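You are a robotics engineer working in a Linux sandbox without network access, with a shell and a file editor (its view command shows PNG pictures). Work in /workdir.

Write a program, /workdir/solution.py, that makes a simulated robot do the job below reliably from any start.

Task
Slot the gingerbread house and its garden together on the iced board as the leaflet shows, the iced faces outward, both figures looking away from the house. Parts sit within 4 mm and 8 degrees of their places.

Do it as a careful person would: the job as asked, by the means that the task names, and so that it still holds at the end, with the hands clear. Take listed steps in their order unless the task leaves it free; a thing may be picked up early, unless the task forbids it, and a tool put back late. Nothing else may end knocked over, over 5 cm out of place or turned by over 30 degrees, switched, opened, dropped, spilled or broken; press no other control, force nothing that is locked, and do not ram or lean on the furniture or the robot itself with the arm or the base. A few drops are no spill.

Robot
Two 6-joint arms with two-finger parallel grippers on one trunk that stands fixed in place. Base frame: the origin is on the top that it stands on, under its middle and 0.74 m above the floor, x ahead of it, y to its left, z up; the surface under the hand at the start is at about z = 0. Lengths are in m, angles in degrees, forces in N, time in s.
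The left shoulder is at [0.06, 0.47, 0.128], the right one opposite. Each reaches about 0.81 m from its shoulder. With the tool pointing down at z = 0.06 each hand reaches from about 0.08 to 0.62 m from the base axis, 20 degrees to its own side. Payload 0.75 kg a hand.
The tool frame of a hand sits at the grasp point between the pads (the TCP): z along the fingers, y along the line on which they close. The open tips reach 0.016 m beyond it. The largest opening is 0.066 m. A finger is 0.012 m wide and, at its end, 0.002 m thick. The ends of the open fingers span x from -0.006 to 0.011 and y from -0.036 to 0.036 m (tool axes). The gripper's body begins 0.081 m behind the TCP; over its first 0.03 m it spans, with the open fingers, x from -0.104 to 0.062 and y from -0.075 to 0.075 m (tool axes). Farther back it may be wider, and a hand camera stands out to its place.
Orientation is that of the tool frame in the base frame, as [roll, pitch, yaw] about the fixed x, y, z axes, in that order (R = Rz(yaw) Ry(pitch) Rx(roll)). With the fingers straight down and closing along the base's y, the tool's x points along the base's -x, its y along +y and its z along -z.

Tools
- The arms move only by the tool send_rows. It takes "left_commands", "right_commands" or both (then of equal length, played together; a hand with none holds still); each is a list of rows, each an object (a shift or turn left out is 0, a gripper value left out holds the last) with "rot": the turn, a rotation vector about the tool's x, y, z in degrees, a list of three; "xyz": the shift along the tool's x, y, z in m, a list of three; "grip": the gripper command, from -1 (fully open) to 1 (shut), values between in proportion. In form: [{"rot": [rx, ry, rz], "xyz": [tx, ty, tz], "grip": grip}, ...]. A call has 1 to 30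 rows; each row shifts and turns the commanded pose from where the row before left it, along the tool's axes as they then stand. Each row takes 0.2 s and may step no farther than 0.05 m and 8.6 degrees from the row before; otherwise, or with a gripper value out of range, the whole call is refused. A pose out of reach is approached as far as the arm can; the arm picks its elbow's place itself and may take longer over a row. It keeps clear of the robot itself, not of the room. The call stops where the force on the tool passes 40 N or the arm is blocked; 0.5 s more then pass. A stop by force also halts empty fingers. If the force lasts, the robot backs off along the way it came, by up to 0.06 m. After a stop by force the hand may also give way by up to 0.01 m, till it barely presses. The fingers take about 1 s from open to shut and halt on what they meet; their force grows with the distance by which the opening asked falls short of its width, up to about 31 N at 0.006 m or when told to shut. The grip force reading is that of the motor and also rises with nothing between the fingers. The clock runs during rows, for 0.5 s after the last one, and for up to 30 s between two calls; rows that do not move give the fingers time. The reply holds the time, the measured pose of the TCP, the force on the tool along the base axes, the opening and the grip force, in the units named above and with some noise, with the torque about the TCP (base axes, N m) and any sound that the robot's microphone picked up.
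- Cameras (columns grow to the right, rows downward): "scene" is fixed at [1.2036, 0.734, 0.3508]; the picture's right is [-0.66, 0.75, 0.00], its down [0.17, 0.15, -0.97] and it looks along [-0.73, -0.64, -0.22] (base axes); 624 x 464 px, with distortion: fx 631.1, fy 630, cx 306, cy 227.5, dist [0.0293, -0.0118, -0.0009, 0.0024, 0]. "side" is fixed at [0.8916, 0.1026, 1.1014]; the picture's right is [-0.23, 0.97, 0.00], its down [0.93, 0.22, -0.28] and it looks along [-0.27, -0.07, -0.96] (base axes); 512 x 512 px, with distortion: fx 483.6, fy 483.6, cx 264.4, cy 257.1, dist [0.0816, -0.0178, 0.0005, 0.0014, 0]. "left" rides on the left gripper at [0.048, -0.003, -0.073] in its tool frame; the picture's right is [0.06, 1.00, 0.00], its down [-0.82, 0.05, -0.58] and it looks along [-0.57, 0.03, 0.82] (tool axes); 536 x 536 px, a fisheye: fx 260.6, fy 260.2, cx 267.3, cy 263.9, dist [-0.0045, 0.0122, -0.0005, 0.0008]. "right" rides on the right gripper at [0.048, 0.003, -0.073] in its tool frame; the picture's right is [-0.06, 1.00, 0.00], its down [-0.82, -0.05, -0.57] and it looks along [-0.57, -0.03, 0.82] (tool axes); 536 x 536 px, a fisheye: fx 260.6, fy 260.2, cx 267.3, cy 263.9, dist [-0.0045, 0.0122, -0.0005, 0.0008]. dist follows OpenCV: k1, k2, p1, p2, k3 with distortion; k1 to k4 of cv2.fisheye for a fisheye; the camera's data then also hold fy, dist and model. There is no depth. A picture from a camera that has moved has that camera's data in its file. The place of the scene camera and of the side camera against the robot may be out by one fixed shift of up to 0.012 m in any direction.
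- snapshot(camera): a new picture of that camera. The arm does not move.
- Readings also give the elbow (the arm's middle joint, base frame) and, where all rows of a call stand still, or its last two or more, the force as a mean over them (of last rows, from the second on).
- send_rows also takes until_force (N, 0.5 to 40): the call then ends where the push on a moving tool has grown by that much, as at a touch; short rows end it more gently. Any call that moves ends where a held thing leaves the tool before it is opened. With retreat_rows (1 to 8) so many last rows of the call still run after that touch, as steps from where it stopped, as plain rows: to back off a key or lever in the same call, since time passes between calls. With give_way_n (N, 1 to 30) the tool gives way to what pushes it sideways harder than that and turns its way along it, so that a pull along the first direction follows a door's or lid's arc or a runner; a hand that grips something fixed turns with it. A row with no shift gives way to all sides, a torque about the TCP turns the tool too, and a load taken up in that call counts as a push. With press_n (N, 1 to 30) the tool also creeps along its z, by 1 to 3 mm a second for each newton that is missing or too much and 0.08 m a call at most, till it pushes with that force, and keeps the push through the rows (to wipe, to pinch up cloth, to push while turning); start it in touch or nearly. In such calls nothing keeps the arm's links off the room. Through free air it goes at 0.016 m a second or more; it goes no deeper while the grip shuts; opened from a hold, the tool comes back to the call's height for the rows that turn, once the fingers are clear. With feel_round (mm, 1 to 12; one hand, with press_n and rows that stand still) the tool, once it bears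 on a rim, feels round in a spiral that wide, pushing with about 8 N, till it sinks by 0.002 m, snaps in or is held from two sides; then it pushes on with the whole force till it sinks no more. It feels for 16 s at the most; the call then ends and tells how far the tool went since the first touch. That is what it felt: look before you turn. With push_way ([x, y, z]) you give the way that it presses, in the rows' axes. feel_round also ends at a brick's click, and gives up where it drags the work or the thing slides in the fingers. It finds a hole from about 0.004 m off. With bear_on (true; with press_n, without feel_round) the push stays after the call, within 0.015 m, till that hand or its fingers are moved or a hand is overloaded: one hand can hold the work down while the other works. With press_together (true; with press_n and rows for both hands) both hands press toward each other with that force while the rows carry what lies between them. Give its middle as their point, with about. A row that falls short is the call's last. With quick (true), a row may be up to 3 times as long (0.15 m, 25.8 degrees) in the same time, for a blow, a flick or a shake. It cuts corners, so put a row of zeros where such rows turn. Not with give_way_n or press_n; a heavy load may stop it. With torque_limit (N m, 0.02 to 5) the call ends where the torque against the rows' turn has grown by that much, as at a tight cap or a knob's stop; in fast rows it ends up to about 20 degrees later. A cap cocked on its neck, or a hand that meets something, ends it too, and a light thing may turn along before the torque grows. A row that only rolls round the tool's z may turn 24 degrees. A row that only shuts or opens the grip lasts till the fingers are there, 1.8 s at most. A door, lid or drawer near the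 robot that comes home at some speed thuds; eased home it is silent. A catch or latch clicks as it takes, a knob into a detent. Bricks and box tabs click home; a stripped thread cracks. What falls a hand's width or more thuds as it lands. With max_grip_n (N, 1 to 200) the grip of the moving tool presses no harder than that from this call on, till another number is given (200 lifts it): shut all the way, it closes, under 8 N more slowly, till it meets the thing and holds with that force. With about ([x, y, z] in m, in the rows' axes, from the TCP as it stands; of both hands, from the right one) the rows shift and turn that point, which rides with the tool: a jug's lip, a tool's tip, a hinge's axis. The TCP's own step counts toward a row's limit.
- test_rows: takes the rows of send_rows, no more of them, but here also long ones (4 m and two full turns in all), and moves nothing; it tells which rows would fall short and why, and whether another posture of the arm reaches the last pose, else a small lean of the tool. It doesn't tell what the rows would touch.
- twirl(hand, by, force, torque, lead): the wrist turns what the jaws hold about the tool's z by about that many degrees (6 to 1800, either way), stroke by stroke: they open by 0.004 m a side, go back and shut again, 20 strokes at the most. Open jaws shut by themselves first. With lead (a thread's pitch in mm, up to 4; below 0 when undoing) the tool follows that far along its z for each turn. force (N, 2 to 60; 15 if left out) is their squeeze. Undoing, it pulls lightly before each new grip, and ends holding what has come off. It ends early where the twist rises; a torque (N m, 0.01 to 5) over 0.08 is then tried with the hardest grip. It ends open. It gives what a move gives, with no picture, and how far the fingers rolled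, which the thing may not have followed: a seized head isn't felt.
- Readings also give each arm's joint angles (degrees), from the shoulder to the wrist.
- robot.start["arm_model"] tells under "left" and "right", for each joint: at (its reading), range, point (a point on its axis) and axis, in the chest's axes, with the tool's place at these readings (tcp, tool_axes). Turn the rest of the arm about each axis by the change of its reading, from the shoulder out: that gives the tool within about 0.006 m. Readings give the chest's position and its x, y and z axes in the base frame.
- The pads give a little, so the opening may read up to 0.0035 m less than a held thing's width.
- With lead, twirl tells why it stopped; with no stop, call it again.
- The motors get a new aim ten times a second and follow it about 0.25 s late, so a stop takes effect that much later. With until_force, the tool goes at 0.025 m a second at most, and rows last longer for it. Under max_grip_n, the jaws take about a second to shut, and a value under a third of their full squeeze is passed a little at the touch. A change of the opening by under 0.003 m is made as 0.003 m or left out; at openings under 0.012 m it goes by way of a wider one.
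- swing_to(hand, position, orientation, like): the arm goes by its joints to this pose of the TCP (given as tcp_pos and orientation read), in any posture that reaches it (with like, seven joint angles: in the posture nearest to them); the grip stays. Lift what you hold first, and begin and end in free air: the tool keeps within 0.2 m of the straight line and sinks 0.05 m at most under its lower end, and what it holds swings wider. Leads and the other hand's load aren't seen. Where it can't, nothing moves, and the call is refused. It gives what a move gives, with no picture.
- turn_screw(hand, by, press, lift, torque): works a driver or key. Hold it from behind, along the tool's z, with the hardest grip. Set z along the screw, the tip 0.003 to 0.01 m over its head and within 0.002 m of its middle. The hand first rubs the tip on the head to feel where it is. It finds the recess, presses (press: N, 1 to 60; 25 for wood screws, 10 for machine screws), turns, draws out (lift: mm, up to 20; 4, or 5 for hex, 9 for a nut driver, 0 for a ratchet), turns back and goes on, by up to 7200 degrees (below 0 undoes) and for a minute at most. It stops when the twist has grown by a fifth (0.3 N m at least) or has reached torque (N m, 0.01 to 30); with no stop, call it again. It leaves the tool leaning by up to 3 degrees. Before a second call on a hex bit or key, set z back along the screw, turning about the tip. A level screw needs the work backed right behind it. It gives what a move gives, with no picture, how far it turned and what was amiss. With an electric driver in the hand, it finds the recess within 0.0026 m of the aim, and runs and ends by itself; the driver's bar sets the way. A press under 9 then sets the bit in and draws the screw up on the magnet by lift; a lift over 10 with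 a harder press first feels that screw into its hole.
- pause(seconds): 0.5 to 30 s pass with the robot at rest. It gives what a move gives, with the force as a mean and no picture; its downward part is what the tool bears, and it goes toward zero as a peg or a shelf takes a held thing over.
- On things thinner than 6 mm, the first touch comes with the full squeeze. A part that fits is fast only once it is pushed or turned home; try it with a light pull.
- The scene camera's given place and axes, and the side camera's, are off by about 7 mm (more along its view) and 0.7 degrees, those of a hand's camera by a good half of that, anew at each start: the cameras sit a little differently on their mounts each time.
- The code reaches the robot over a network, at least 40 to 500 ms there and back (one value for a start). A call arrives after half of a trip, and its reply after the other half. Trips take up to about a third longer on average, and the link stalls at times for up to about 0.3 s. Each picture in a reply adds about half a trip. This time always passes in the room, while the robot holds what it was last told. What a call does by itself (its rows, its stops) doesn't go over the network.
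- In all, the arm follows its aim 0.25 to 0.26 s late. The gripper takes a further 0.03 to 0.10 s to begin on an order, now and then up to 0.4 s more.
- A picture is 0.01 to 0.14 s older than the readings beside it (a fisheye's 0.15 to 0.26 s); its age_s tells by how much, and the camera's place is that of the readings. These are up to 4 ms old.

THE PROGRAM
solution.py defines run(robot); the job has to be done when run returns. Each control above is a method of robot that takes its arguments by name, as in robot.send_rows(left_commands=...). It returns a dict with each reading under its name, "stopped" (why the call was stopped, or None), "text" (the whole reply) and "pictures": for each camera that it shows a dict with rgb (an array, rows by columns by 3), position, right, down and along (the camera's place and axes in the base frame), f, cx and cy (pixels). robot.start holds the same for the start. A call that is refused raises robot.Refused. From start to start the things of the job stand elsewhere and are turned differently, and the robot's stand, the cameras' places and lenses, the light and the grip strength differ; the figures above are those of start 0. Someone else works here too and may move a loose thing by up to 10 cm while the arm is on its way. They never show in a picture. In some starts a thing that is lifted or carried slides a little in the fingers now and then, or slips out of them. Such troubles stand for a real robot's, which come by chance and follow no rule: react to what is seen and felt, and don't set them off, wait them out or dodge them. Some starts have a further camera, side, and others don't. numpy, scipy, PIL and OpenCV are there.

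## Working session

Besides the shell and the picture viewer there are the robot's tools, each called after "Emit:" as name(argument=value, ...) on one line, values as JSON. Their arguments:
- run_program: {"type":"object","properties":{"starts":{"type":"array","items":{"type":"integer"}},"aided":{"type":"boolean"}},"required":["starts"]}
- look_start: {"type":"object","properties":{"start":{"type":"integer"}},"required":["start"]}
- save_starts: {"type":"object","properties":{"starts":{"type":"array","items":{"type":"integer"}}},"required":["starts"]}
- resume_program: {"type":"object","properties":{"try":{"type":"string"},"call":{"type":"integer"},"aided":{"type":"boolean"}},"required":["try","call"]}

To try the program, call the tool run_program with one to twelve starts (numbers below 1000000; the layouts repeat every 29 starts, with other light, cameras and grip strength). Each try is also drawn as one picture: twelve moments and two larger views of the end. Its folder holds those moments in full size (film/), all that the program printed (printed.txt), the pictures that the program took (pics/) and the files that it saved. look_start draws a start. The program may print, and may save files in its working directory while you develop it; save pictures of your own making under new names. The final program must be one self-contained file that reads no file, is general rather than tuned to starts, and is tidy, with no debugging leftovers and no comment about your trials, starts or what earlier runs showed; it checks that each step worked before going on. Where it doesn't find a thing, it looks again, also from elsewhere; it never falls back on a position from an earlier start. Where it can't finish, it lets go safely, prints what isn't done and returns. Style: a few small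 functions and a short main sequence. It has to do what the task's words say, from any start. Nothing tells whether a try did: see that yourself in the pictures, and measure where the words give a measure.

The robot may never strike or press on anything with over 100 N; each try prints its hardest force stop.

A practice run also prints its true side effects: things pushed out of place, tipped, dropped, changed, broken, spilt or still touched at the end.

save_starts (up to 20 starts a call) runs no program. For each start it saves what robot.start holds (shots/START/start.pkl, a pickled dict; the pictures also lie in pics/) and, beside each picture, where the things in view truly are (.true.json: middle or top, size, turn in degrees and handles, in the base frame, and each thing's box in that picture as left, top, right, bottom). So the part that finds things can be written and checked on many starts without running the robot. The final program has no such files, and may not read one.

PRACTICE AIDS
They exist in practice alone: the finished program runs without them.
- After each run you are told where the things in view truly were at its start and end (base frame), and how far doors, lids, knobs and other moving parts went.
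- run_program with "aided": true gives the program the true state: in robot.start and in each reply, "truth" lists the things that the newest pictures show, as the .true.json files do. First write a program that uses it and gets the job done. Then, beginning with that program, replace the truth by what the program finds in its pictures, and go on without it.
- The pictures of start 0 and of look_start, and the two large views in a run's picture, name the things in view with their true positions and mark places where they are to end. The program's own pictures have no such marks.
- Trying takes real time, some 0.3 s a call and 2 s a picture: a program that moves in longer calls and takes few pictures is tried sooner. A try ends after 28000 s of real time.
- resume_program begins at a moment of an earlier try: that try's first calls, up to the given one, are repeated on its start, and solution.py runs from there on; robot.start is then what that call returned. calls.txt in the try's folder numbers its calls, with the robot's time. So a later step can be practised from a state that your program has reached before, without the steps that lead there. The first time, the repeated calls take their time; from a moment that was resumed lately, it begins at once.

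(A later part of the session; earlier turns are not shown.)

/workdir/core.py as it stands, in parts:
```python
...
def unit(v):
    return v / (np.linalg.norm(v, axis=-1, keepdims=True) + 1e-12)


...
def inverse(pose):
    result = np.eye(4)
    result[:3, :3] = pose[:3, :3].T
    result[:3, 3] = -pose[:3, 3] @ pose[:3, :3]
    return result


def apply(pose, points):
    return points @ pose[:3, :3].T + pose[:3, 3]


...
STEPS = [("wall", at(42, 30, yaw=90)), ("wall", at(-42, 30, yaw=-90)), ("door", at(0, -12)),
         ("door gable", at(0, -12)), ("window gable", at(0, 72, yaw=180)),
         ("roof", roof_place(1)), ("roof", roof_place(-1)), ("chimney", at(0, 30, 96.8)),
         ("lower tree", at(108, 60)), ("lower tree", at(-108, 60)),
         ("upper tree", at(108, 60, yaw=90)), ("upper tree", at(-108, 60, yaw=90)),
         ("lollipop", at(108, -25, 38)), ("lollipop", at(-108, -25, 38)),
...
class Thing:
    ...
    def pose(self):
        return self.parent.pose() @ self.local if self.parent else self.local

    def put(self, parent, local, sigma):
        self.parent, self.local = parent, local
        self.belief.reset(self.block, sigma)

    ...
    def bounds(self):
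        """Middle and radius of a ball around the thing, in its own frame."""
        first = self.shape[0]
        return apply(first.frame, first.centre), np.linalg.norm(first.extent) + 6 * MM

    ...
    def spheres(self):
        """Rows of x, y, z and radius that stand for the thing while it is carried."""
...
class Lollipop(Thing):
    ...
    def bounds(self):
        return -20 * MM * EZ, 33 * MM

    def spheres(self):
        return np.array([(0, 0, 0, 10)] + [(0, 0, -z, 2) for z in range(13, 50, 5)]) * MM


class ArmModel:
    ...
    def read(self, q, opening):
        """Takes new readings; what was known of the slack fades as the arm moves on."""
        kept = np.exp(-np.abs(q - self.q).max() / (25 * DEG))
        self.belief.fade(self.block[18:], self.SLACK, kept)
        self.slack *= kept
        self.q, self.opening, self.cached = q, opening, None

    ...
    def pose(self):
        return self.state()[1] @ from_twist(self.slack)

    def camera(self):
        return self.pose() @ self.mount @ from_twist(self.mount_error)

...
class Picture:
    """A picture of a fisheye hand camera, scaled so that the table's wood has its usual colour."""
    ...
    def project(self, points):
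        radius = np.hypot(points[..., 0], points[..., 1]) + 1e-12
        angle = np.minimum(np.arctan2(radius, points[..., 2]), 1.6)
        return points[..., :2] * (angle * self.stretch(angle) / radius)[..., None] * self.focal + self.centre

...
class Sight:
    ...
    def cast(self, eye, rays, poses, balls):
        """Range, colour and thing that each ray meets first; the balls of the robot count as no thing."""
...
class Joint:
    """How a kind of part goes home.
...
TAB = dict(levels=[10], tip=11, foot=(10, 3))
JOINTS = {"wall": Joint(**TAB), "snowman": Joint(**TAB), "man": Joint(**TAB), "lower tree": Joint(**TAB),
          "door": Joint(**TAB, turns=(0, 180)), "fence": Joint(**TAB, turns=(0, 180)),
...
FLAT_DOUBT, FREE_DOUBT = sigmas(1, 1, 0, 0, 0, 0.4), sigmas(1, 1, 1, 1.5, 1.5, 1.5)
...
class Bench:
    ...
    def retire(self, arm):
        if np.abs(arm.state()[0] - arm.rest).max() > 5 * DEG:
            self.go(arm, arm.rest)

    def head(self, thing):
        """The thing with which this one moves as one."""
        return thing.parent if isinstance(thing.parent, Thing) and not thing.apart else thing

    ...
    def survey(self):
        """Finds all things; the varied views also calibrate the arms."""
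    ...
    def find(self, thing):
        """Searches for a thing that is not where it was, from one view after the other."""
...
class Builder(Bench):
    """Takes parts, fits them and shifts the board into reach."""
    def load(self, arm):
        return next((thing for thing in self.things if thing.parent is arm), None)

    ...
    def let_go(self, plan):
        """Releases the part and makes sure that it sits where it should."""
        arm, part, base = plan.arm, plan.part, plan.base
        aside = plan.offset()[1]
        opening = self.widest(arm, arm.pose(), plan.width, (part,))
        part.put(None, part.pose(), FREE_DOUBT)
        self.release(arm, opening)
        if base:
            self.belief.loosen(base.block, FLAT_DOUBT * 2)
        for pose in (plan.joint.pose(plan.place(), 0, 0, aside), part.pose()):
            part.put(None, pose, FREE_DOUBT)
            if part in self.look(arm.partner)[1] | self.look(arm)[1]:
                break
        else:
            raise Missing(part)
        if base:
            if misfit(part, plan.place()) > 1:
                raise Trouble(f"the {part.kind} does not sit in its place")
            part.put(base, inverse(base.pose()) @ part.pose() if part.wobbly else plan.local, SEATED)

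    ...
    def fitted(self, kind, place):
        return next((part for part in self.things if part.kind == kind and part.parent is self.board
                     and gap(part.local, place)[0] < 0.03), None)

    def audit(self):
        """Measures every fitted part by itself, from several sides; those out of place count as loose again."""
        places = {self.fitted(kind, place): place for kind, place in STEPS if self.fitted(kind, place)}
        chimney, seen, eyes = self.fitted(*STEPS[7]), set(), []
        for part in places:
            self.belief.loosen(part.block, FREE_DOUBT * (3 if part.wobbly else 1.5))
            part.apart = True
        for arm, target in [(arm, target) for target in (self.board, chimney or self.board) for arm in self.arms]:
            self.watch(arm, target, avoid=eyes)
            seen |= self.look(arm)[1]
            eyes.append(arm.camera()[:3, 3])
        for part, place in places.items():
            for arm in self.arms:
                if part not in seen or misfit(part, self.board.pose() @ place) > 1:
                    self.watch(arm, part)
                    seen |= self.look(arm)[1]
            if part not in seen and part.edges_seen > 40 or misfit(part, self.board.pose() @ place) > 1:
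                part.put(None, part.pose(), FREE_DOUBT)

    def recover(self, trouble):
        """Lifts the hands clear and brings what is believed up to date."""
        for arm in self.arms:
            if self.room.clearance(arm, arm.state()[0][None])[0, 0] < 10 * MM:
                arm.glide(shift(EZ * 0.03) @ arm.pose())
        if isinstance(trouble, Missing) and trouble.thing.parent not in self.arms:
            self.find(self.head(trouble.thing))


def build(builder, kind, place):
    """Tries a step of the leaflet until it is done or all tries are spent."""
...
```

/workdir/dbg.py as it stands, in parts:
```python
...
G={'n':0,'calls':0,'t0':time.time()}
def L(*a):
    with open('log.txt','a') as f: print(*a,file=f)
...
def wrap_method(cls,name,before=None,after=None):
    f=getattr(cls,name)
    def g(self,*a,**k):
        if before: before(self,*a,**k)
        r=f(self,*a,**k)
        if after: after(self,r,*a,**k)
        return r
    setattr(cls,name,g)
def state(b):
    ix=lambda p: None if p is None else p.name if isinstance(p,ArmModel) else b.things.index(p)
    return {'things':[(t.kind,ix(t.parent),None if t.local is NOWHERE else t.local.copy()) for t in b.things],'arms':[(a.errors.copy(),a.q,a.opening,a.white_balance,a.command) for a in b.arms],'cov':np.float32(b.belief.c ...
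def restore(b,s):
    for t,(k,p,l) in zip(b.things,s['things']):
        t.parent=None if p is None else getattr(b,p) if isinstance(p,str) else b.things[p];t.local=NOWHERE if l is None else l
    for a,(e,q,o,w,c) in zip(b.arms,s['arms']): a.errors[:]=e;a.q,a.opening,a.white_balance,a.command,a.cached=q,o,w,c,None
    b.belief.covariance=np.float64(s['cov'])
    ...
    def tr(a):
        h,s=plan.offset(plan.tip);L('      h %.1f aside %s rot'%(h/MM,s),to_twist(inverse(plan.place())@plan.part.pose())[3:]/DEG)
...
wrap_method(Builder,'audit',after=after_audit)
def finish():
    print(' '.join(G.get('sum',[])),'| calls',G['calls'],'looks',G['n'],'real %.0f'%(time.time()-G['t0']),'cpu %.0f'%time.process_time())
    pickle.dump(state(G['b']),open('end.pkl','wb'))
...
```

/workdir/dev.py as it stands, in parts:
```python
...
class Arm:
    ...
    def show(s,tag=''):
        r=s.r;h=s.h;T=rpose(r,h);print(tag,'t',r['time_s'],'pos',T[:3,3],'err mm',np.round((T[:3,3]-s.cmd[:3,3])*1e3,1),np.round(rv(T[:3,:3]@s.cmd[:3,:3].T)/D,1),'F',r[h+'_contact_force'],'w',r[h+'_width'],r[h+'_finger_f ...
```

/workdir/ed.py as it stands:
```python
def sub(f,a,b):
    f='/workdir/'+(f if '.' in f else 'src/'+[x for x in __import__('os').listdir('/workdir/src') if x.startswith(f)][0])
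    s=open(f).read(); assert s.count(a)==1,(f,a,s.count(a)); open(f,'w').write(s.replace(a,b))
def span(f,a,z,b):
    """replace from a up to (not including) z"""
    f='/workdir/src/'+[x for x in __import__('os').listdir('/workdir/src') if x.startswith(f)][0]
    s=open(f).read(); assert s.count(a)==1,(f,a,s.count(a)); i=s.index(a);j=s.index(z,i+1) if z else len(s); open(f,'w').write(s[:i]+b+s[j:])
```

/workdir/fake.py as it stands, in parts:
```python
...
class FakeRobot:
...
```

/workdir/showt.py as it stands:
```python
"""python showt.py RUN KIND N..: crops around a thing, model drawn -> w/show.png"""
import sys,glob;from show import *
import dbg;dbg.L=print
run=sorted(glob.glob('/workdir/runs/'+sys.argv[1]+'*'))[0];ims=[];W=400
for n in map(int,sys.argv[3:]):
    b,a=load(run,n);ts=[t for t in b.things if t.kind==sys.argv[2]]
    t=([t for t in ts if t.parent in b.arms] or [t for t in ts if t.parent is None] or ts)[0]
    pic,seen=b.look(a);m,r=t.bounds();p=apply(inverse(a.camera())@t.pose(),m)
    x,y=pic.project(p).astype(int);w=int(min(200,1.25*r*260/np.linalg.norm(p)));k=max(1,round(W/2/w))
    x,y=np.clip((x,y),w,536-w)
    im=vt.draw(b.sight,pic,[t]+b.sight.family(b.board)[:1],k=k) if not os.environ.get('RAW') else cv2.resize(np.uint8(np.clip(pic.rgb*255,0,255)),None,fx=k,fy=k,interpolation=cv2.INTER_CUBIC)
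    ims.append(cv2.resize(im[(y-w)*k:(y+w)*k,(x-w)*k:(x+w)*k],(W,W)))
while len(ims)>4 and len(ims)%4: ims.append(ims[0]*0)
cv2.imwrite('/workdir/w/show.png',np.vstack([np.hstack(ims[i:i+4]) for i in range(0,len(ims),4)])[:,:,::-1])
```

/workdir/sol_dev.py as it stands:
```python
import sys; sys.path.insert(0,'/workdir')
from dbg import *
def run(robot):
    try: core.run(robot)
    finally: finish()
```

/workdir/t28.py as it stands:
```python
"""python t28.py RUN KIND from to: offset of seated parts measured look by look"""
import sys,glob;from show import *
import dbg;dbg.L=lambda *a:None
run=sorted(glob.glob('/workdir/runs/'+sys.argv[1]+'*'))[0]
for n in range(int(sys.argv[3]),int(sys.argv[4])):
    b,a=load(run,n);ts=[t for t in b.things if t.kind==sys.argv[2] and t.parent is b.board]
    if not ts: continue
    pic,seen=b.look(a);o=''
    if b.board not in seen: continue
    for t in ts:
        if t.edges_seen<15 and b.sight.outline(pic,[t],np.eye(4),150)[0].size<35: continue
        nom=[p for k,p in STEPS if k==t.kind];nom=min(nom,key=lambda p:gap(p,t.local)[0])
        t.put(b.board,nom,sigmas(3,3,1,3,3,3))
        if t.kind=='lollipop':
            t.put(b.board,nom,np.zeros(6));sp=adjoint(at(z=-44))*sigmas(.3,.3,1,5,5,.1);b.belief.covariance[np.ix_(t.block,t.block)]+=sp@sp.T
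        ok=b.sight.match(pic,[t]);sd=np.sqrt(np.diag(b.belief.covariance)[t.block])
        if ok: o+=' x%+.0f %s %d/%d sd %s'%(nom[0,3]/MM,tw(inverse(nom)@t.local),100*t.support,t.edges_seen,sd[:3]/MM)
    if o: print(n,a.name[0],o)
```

View /workdir/w/show.png

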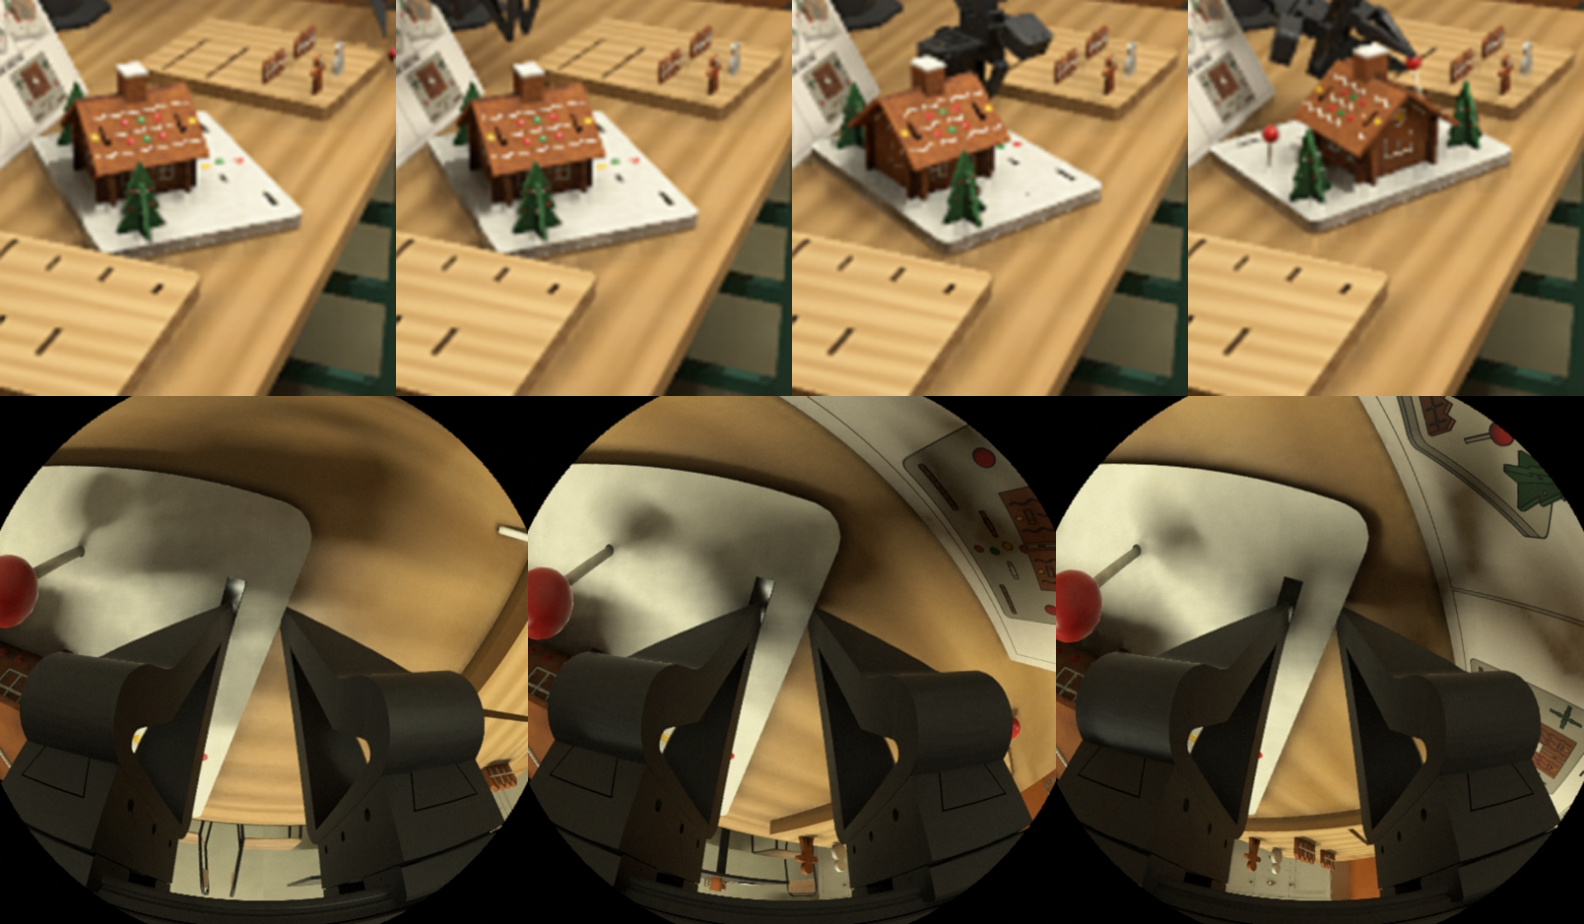

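```bash
cd /workdir && cat > t29.py <<'E'
import sys,glob;from show import *
import dbg;dbg.L=lambda *a:None
best={}
b=Builder(fake.FakeRobot(0))
for f in sorted(glob.glob('runs/025_start[37]/look*.pkl'))+sorted(glob.glob('runs/029_start3/look*.pkl')):
    s,name,raw=pickle.load(open(f,'rb'));restore(b,s);a=getattr(b,name);cam=a.camera();pic=None
    for t in b.things:
        if t.kind in ('door','fence','upper tree','lower tree') and t.pose()[2,3]>-1 and t.parent is not b.board:
            e=apply(inverse(t.pose()),cam[:3,3])-t.bounds()[0];p=apply(inverse(cam)@t.pose(),t.bounds()[0]);m=abs(e[1])/np.linalg.norm(e)**2.5
            k=(t.kind,int(np.sign(e[1])))
            if unit(p)[2]>.65 and m>best.get(k,(0,))[0]:
                pts=apply(t.pose(),t.spheres()[:,:3]);own=b.sight.cast(cam[:3,3],unit(pts-cam[:3,3]),{x:x.pose() for x in b.things},[x.spheres(x.state()[0],x.opening) for x in b.arms])[2]
                m*=np.mean(own==t)**3
                if m>best.get(k,(0,))[0]:
                    pic=pic or Picture(a,raw);x,y=pic.project(p).astype(int);w=int(t.bounds()[1]*260/np.linalg.norm(p))
                    im=cv2.copyMakeBorder(np.uint8(np.clip(pic.rgb**.7*255,0,255)),200,200,200,200,0);best[k]=(m,cv2.resize(im[y+200-w:y+200+w,x+200-w:x+200+w],(350,350),interpolation=cv2.INTER_CUBIC))
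ks=sorted(best,key=lambda k:k[::-1]);print(ks);ims=[best[k][1] for k in ks]
cv2.imwrite('w/show.png',np.vstack([np.hstack(ims[i:i+4]) for i in (0,4)])[:,:,::-1])
E
python t29.py
```

```text
[('door', -1), ('fence', -1), ('lower tree', -1), ('upper tree', -1), ('door', 1), ('fence', 1), ('lower tree', 1), ('upper tree', 1)]
```

View /workdir/w/show.png

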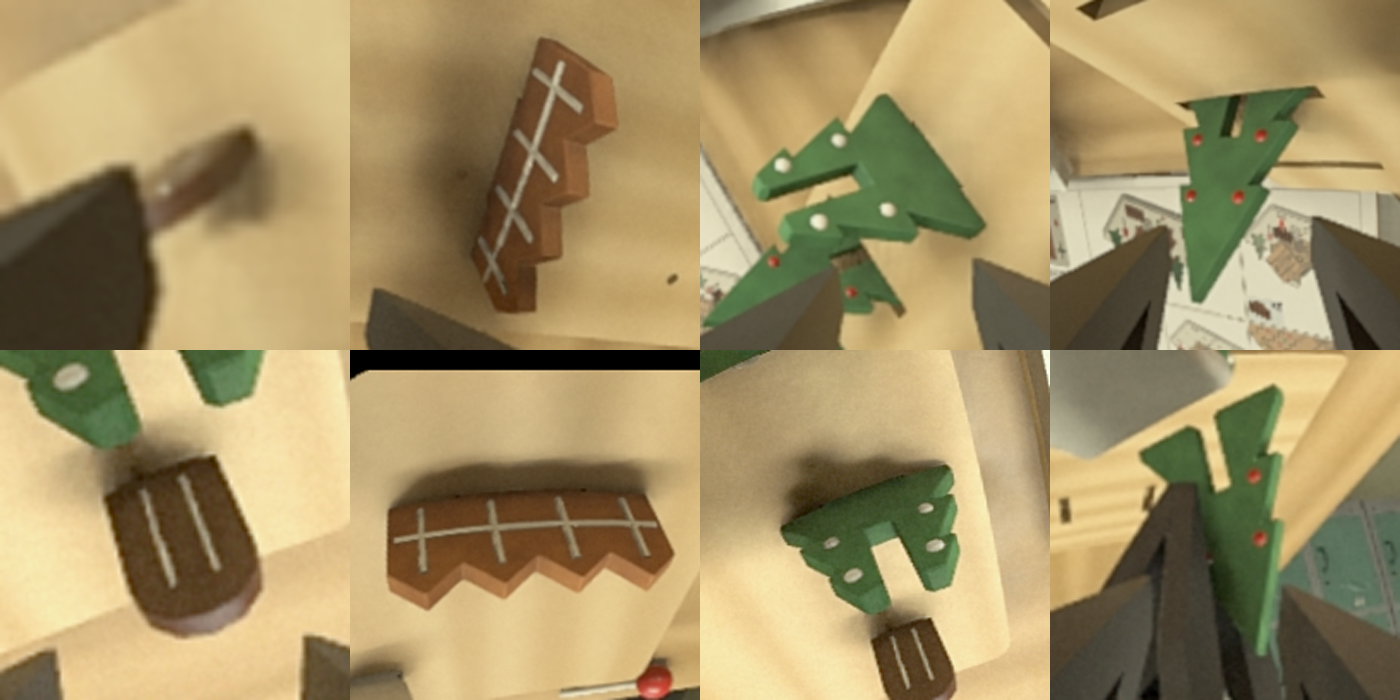

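Emit:
resume_program(try="029_start3", call=1196, aided=true)

```text
start 3: the program ran to its end; ended at 2312 s after 107 calls; force stops 0; side effects: none; picture: runs/031_start3/film.png
truly, at the start (base frame, m): iced house board middle [0.473, 0.002, 0.009], turned 165.0 degrees; chocolate door middle [0.546, -0.223, 0.035], turned 90.0 degrees; door gable middle [0.38, -0.333, 0.058], turned 90.0 degrees; window gable middle [0.325, -0.333, 0.058], turned 90.0 degrees; gingerbread man middle [0.559, 0.274, 0.04], turned 82.0 degrees; sugar snowman middle [0.568, 0.343, 0.038], turned 82.0 degrees; gingerbread wall middle [0.435, -0.333, 0.043], turned 90.0 degrees; lower tree half middle [0.436, -0.218, 0.042], turned 90.0 degrees; upper tree half middle [0.381, -0.218, 0.047], turned 90.0 degrees; gingerbread fence middle [0.492, 0.303, 0.031], turned 82.0 degrees; gingerbread wall middle [0.49, -0.333, 0.043], turned 90.0 degrees; lower tree half middle [0.491, -0.218, 0.042], turned 90.0 degrees; upper tree half middle [0.326, -0.218, 0.047], turned 90.0 degrees; gingerbread fence middle [0.505, 0.402, 0.031], turned 82.0 degrees; gingerbread roof middle [0.42, 0.328, 0.05], turned 82.0 degrees; red lollipop middle [0.301, 0.259, 0.007], turned -173.0 degrees
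truly, at the end (base frame, m): iced house board middle [0.446, 0.059, 0.009], turned -121.0 degrees; chocolate door middle [0.435, 0.065, 0.033], turned 59.0 degrees; door gable middle [0.434, 0.065, 0.068], turned -121.0 degrees; window gable middle [0.506, 0.021, 0.068], turned 59.0 degrees; gingerbread man middle [0.412, 0.122, 0.038], turned -122.0 degrees; sugar snowman middle [0.374, 0.06, 0.036], turned -122.0 degrees; gingerbread wall middle [0.493, 0.079, 0.041], turned 149.0 degrees; lower tree half middle [0.553, 0.119, 0.04], turned -121.0 degrees; upper tree half middle [0.552, 0.119, 0.057], turned 149.0 degrees; gingerbread fence middle [0.419, 0.186, 0.029], turned -122.0 degrees; gingerbread wall middle [0.449, 0.007, 0.041], turned -31.0 degrees; lower tree half middle [0.44, -0.065, 0.04], turned -121.0 degrees; upper tree half middle [0.44, -0.065, 0.057], turned 149.0 degrees; gingerbread fence middle [0.32, 0.024, 0.029], turned -122.0 degrees; gingerbread roof middle [0.45, 0.013, 0.091], turned -31.0 degrees; red lollipop middle [0.483, 0.165, 0.036], turned 54.0 degrees
{'name': 'iced house board', 'centre': [0.446, 0.059, 0.009], 'size': [0.28, 0.22, 0.018], 'yaw': -121.0, 'tilt': 0, 'foot_top_z': [0.0, 0.018]}
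{'name': 'red lollipop', 'centre': [0.483, 0.165, 0.036], 'size': [0.02, 0.02, 0.06], 'yaw': 54.0, 'tilt': 6, 'foot_top_z': [0.005, 0.067]}
ch | calls 107 looks 21 real 118 cpu 25
```

```bash
cd /workdir && grep -v -e '^      ' runs/031_start3/log.txt | cut -c1-260
```

```text
   look 1 l board:95/98 leafle:100/50 roof:90/30 roof:95/104 chimne:95/112 snowma:98/56 man:100/49 fence:98/106 fence:98/82 wall:90/20 lower :98/71 upper :100/20 upper :100/37 lollip:98/53
   look 2 r board:98/123 roof:91/111 roof:97/36 chimne:91/57 snowma:98/70 man:100/94 fence:94/99 fence:90/74 wall:96/28 lower :99/106 upper :100/61 lollip:98/54 lollip:96/52
   look 3 l board:96/119 leafle:96/112 roof:80/115 roof:99/126 chimne:97/96 snowma:85/76 man:100/69 fence:92/103 wall:80/20 !door:58/24 door g:65/44 !lower :100/14 lower :100/92 upper :90/22 upper :98/54 lollip:100/75
   look 4 r board:98/76 leafle:96/155 roof:100/92 roof:83/80 chimne:95/96 fence:100/44 wall:100/21 !window:100/14 upper :100/96 upper :95/22 lollip:100/69 lollip:100/83
   look 5 l board:98/78 roof:80/56 roof:95/43 chimne:96/51 snowma:92/100 man:97/71 fence:92/26 fence:89/82 !door:46/32 door g:91/129 lower :97/67 lower :95/100 upper :100/56 upper :96/50 lollip:100/90 lollip:100/25
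   look 6 r board:94/113 roof:98/60 roof:100/28 chimne:80/51 snowma:85/87 man:100/96 fence:89/102 fence:84/105 wall:100/28 door:64/34 door g:81/92 lower :100/50 !upper :86/15 lollip:100/82 lollip:100/90
   look 7 l board:100/62 leafle:98/63 roof:96/32 roof:96/153 chimne:93/110 snowma:89/68 fence:97/103 lower :100/49 upper :100/41 upper :100/26 lollip:100/43 lollip:100/32
   look 8 r board:95/70 leafle:93/112 roof:78/51 roof:89/48 chimne:89/119 !door g:68/19 window:100/61 lower :98/122 lower :92/42 upper :97/104 upper :100/19
   look 9 l board:100/88 leafle:95/81 roof:84/82 roof:96/101 chimne:97/94 snowma:92/83 man:100/74 fence:100/51 fence:98/77 !wall:77/18 lower :100/22 upper :100/18 upper :96/95 lollip:100/74
   look 10 r board:98/72 leafle:100/90 roof:97/104 roof:87/95 chimne:87/95 fence:72/68 lower :100/62 upper :98/92 upper :98/62 lollip:98/83
AUDIT wall 0.50 [0.6 0.9 0.9 | -1.2 0.1 0.1] 
AUDIT door gable 0.43 [0.9 -0.1 -0.9 | 1.0 -0.1 -0.0] 
AUDIT window gable 0.44 [-0.0 2.6 -0.6 | 1.7 -0.8 -1.0] 
AUDIT roof 0.58 [-1.8 -0.3 -0.8 | 0.0 0.1 0.1] 
AUDIT roof 0.65 [2.1 0.8 0.4 | 0.4 -0.0 -0.1] 
AUDIT chimney 2.85 [0.8 -7.0 -1.3 | 0.4 1.2 -179.8] LOOSE
AUDIT upper tree 0.41 [-1.0 -0.8 -0.5 | 0.0 0.2 -179.6] 
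AUDIT lollipop 0.83 [-3.8 4.2 -0.5 | -8.5 1.1 104.2] 
AUDIT lollipop 0.74 [-3.7 3.2 -0.5 | -5.1 -4.3 21.4] 
MOVE chimney left cost 0.1 width 30 lean 23 tip 0 grasp at [-0. -3. 27.] board (444,59,239) call 45 t 53
   look 11 l board:98/111 leafle:98/91 roof:90/97 roof:97/190 chimne:95/92 snowma:89/55 fence:94/107 !wall:85/14 lower :98/99 upper :100/57 upper :93/94 lollip:100/75 lollip:100/62
   look 12 l board:98/83 roof:96/161 roof:98/157 chimne:100/88 !snowma:87/16 man:100/50 !door:28/14 !door g:47/21 lower :96/64 lower :98/60 upper :100/81 upper :93/78 lollip:100/67 lollip:100/79
   grip chimney w 28.3 err [-0.8 0.0 -2.3 | 0.1 -0.1 -0.1] q [-50.5  32.9  61.3  11.7  61.8 -19.7]
   look 13 r board:100/27 leafle:83/104 roof:94/75 roof:75/24 chimne:96/63 fence:85/28 !wall:100/14 window:100/20 upper :93/16 lollip:91/35
   look 14 l board:94/78 roof:99/144 roof:97/151 chimne:92/57 lower :92/40 lower :98/50 upper :98/87 upper :96/92 lollip:100/66 lollip:100/79
   inhand [0.5 0.7 -0.1 | -0.6 0.6 0.2] q [-50.1  33.7  55.   10.9  68.3 -18.4]
    engage 7 [0. 0.] True
    home True
   release w 28.3
   look 15 r board:100/22 leafle:83/112 roof:97/75 !roof:71/14 chimne:90/100 !wall:100/14 window:100/20 upper :100/15 lollip:94/34
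   look 16 l board:97/82 roof:98/166 roof:98/171 chimne:100/88 lower :92/55 lower :96/61 upper :97/83 upper :96/83 lollip:100/66 lollip:100/79
DONE chimney misses 0 seen at [0.0 0.0 0.0 | -0.0 0.0 -0.0]
   look 17 l board:100/119 leafle:98/64 roof:95/105 roof:93/114 chimne:98/84 snowma:93/64 man:100/68 fence:100/71 fence:100/69 !wall:78/14 !wall:92/13 !door:53/26 door g:71/77 lower :94/56 lower :94/35 upper :96/32 lollip:100/64 lollip:100/57
   look 18 r board:98/103 leafle:100/85 roof:98/168 roof:82/45 chimne:80/100 snowma:79/72 man:100/66 fence:100/37 fence:100/100 lower :98/80 upper :100/63 upper :100/28 lollip:96/28
   look 19 l board:98/100 leafle:95/96 roof:80/77 roof:99/176 chimne:97/97 snowma:95/67 man:100/67 fence:90/51 fence:96/78 wall:90/20 lower :100/100 upper :100/60 upper :96/90 lollip:100/70 lollip:100/52
   look 20 r board:93/99 leafle:99/101 roof:98/124 roof:87/120 chimne:97/100 fence:90/94 wall:94/18 !window:100/13 lower :98/77 upper :95/113 upper :97/47 lollip:100/28 lollip:98/80
   look 21 l board:96/109 leafle:100/59 roof:100/15 roof:91/87 chimne:93/105 snowma:91/97 man:98/90 fence:98/111 fence:88/109 door:78/32 door g:94/117 window:94/18 !lower :92/14 upper :100/23 lollip:100/91 lollip:100/90
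AUDIT wall 0.46 [0.8 0.8 0.9 | -1.0 -0.3 0.3] 
AUDIT door gable 0.56 [1.1 -0.3 -1.6 | 0.1 -0.1 0.1] 
AUDIT roof 0.61 [-1.9 -0.4 -1.0 | 0.3 0.2 0.4] 
AUDIT roof 0.59 [1.8 0.9 0.4 | 0.4 -0.2 -0.4] 
AUDIT chimney 0.57 [1.0 0.1 -1.2 | -0.7 -3.1 179.4] 
AUDIT lower tree 0.41 [0.6 0.4 -1.3 | 1.1 -0.4 -0.0] 
AUDIT lollipop 0.82 [-3.8 4.2 -0.3 | -8.4 1.5 108.4] 
AUDIT lollipop 0.81 [-3.9 3.8 -0.8 | -6.2 -3.8 25.8] 
```

```bash
cd /workdir && python - <<'E'
from ed import *
sub('p8','''                part.put(None, part.pose(), FREE_DOUBT)

    def recover''','''                part.put(None, part.pose(), FREE_DOUBT)
        for part in places:
            part.apart = part.wobbly

    def recover''')
sub('p5','''"lower tree": Joint(**TAB),''','''"lower tree": Joint(**TAB, turns=(0, 180)),''')
span('p9','def run(robot):','','''def run(robot):
    builder = Builder(robot)
    builder.survey()
    for _ in range(3):
        if builder.undone() and all(build(builder, kind, place) for kind, place in builder.undone()):
            builder.audit()
        else:
            break
    for arm in builder.arms:
        builder.retire(arm)
    if builder.undone():
        print("Not done:", ", ".join(kind for kind, _ in builder.undone()))
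''')
sub('p8','''    def audit(self):''','''    def undone(self):
        return [step for step in STEPS if not self.fitted(*step)]

    def audit(self):''')
sub('p8','''        if isinstance(trouble, Missing) and trouble.thing.parent not in self.arms:
            self.find(self.head(trouble.thing))
''','''        if isinstance(trouble, Missing) and self.head(trouble.thing).kind in ("board", "rack", "lollipop"):
            if trouble.thing.parent not in self.arms:
                self.find(self.head(trouble.thing))
''')
sub('dbg.py','''def finish():
''','''def before_hear(a,reply):
    if reply['stopped'] or 'out of reach' in reply['text'] or 'sound' in reply['text'] or 'hear' in reply['text']:
        L('EVENT call',G['calls'],reply['stopped'],[l for l in reply['text'].split('\\n') if not l.startswith(('left_','right_','chest','time_s'))])
wrap_method(Arm,'hear',before=before_hear)
def finish():
''')
E
./build.sh; cp sol_dev.py solution.py; python - <<'E'
s=open('/workdir/tr.py').read();print(s)
E
```

```text
"""compact fit traces: python tr.py RUNGLOB KINDREGEX"""
import sys,glob,re
for f in sorted(glob.glob('/workdir/runs/'+sys.argv[1]+'*/log.txt')):
    on=False;o=''
    for l in open(f):
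        if l.startswith(('MOVE','STROKE')):
            if o: print(o)
            on=bool(re.search(sys.argv[2],l[:22]));o=f.split('/')[-2][:3]+'/'+f.split('start')[1].split('/')[0]+' '+' '.join(l.split()[1:3])+':' if on else ''
        elif on:
            m=re.match(r'\s+h (\S+) aside \[\s*(\S+)\s+(\S+)\s*\]',l)
            if m: o+=' %.0f(%.0f,%.0f)'%tuple(map(float,m.groups())) if len(sys.argv)<4 else ' %.1f(%.1f,%.1f)'%tuple(map(float,m.groups()))
            elif 'engage' in l: o+=' E' if 'True' in l else ' MISS'
            elif 'home' in l: o+=' H' if 'True' in l else ' NOTHOME'
            elif 'inhand' in l: o+=' q2=%.0f'%float(l.split('q [')[1].split()[2])
            elif l.startswith('TROUBLE'): o+=' !'+l[8:50]
    if o: print(o)
```

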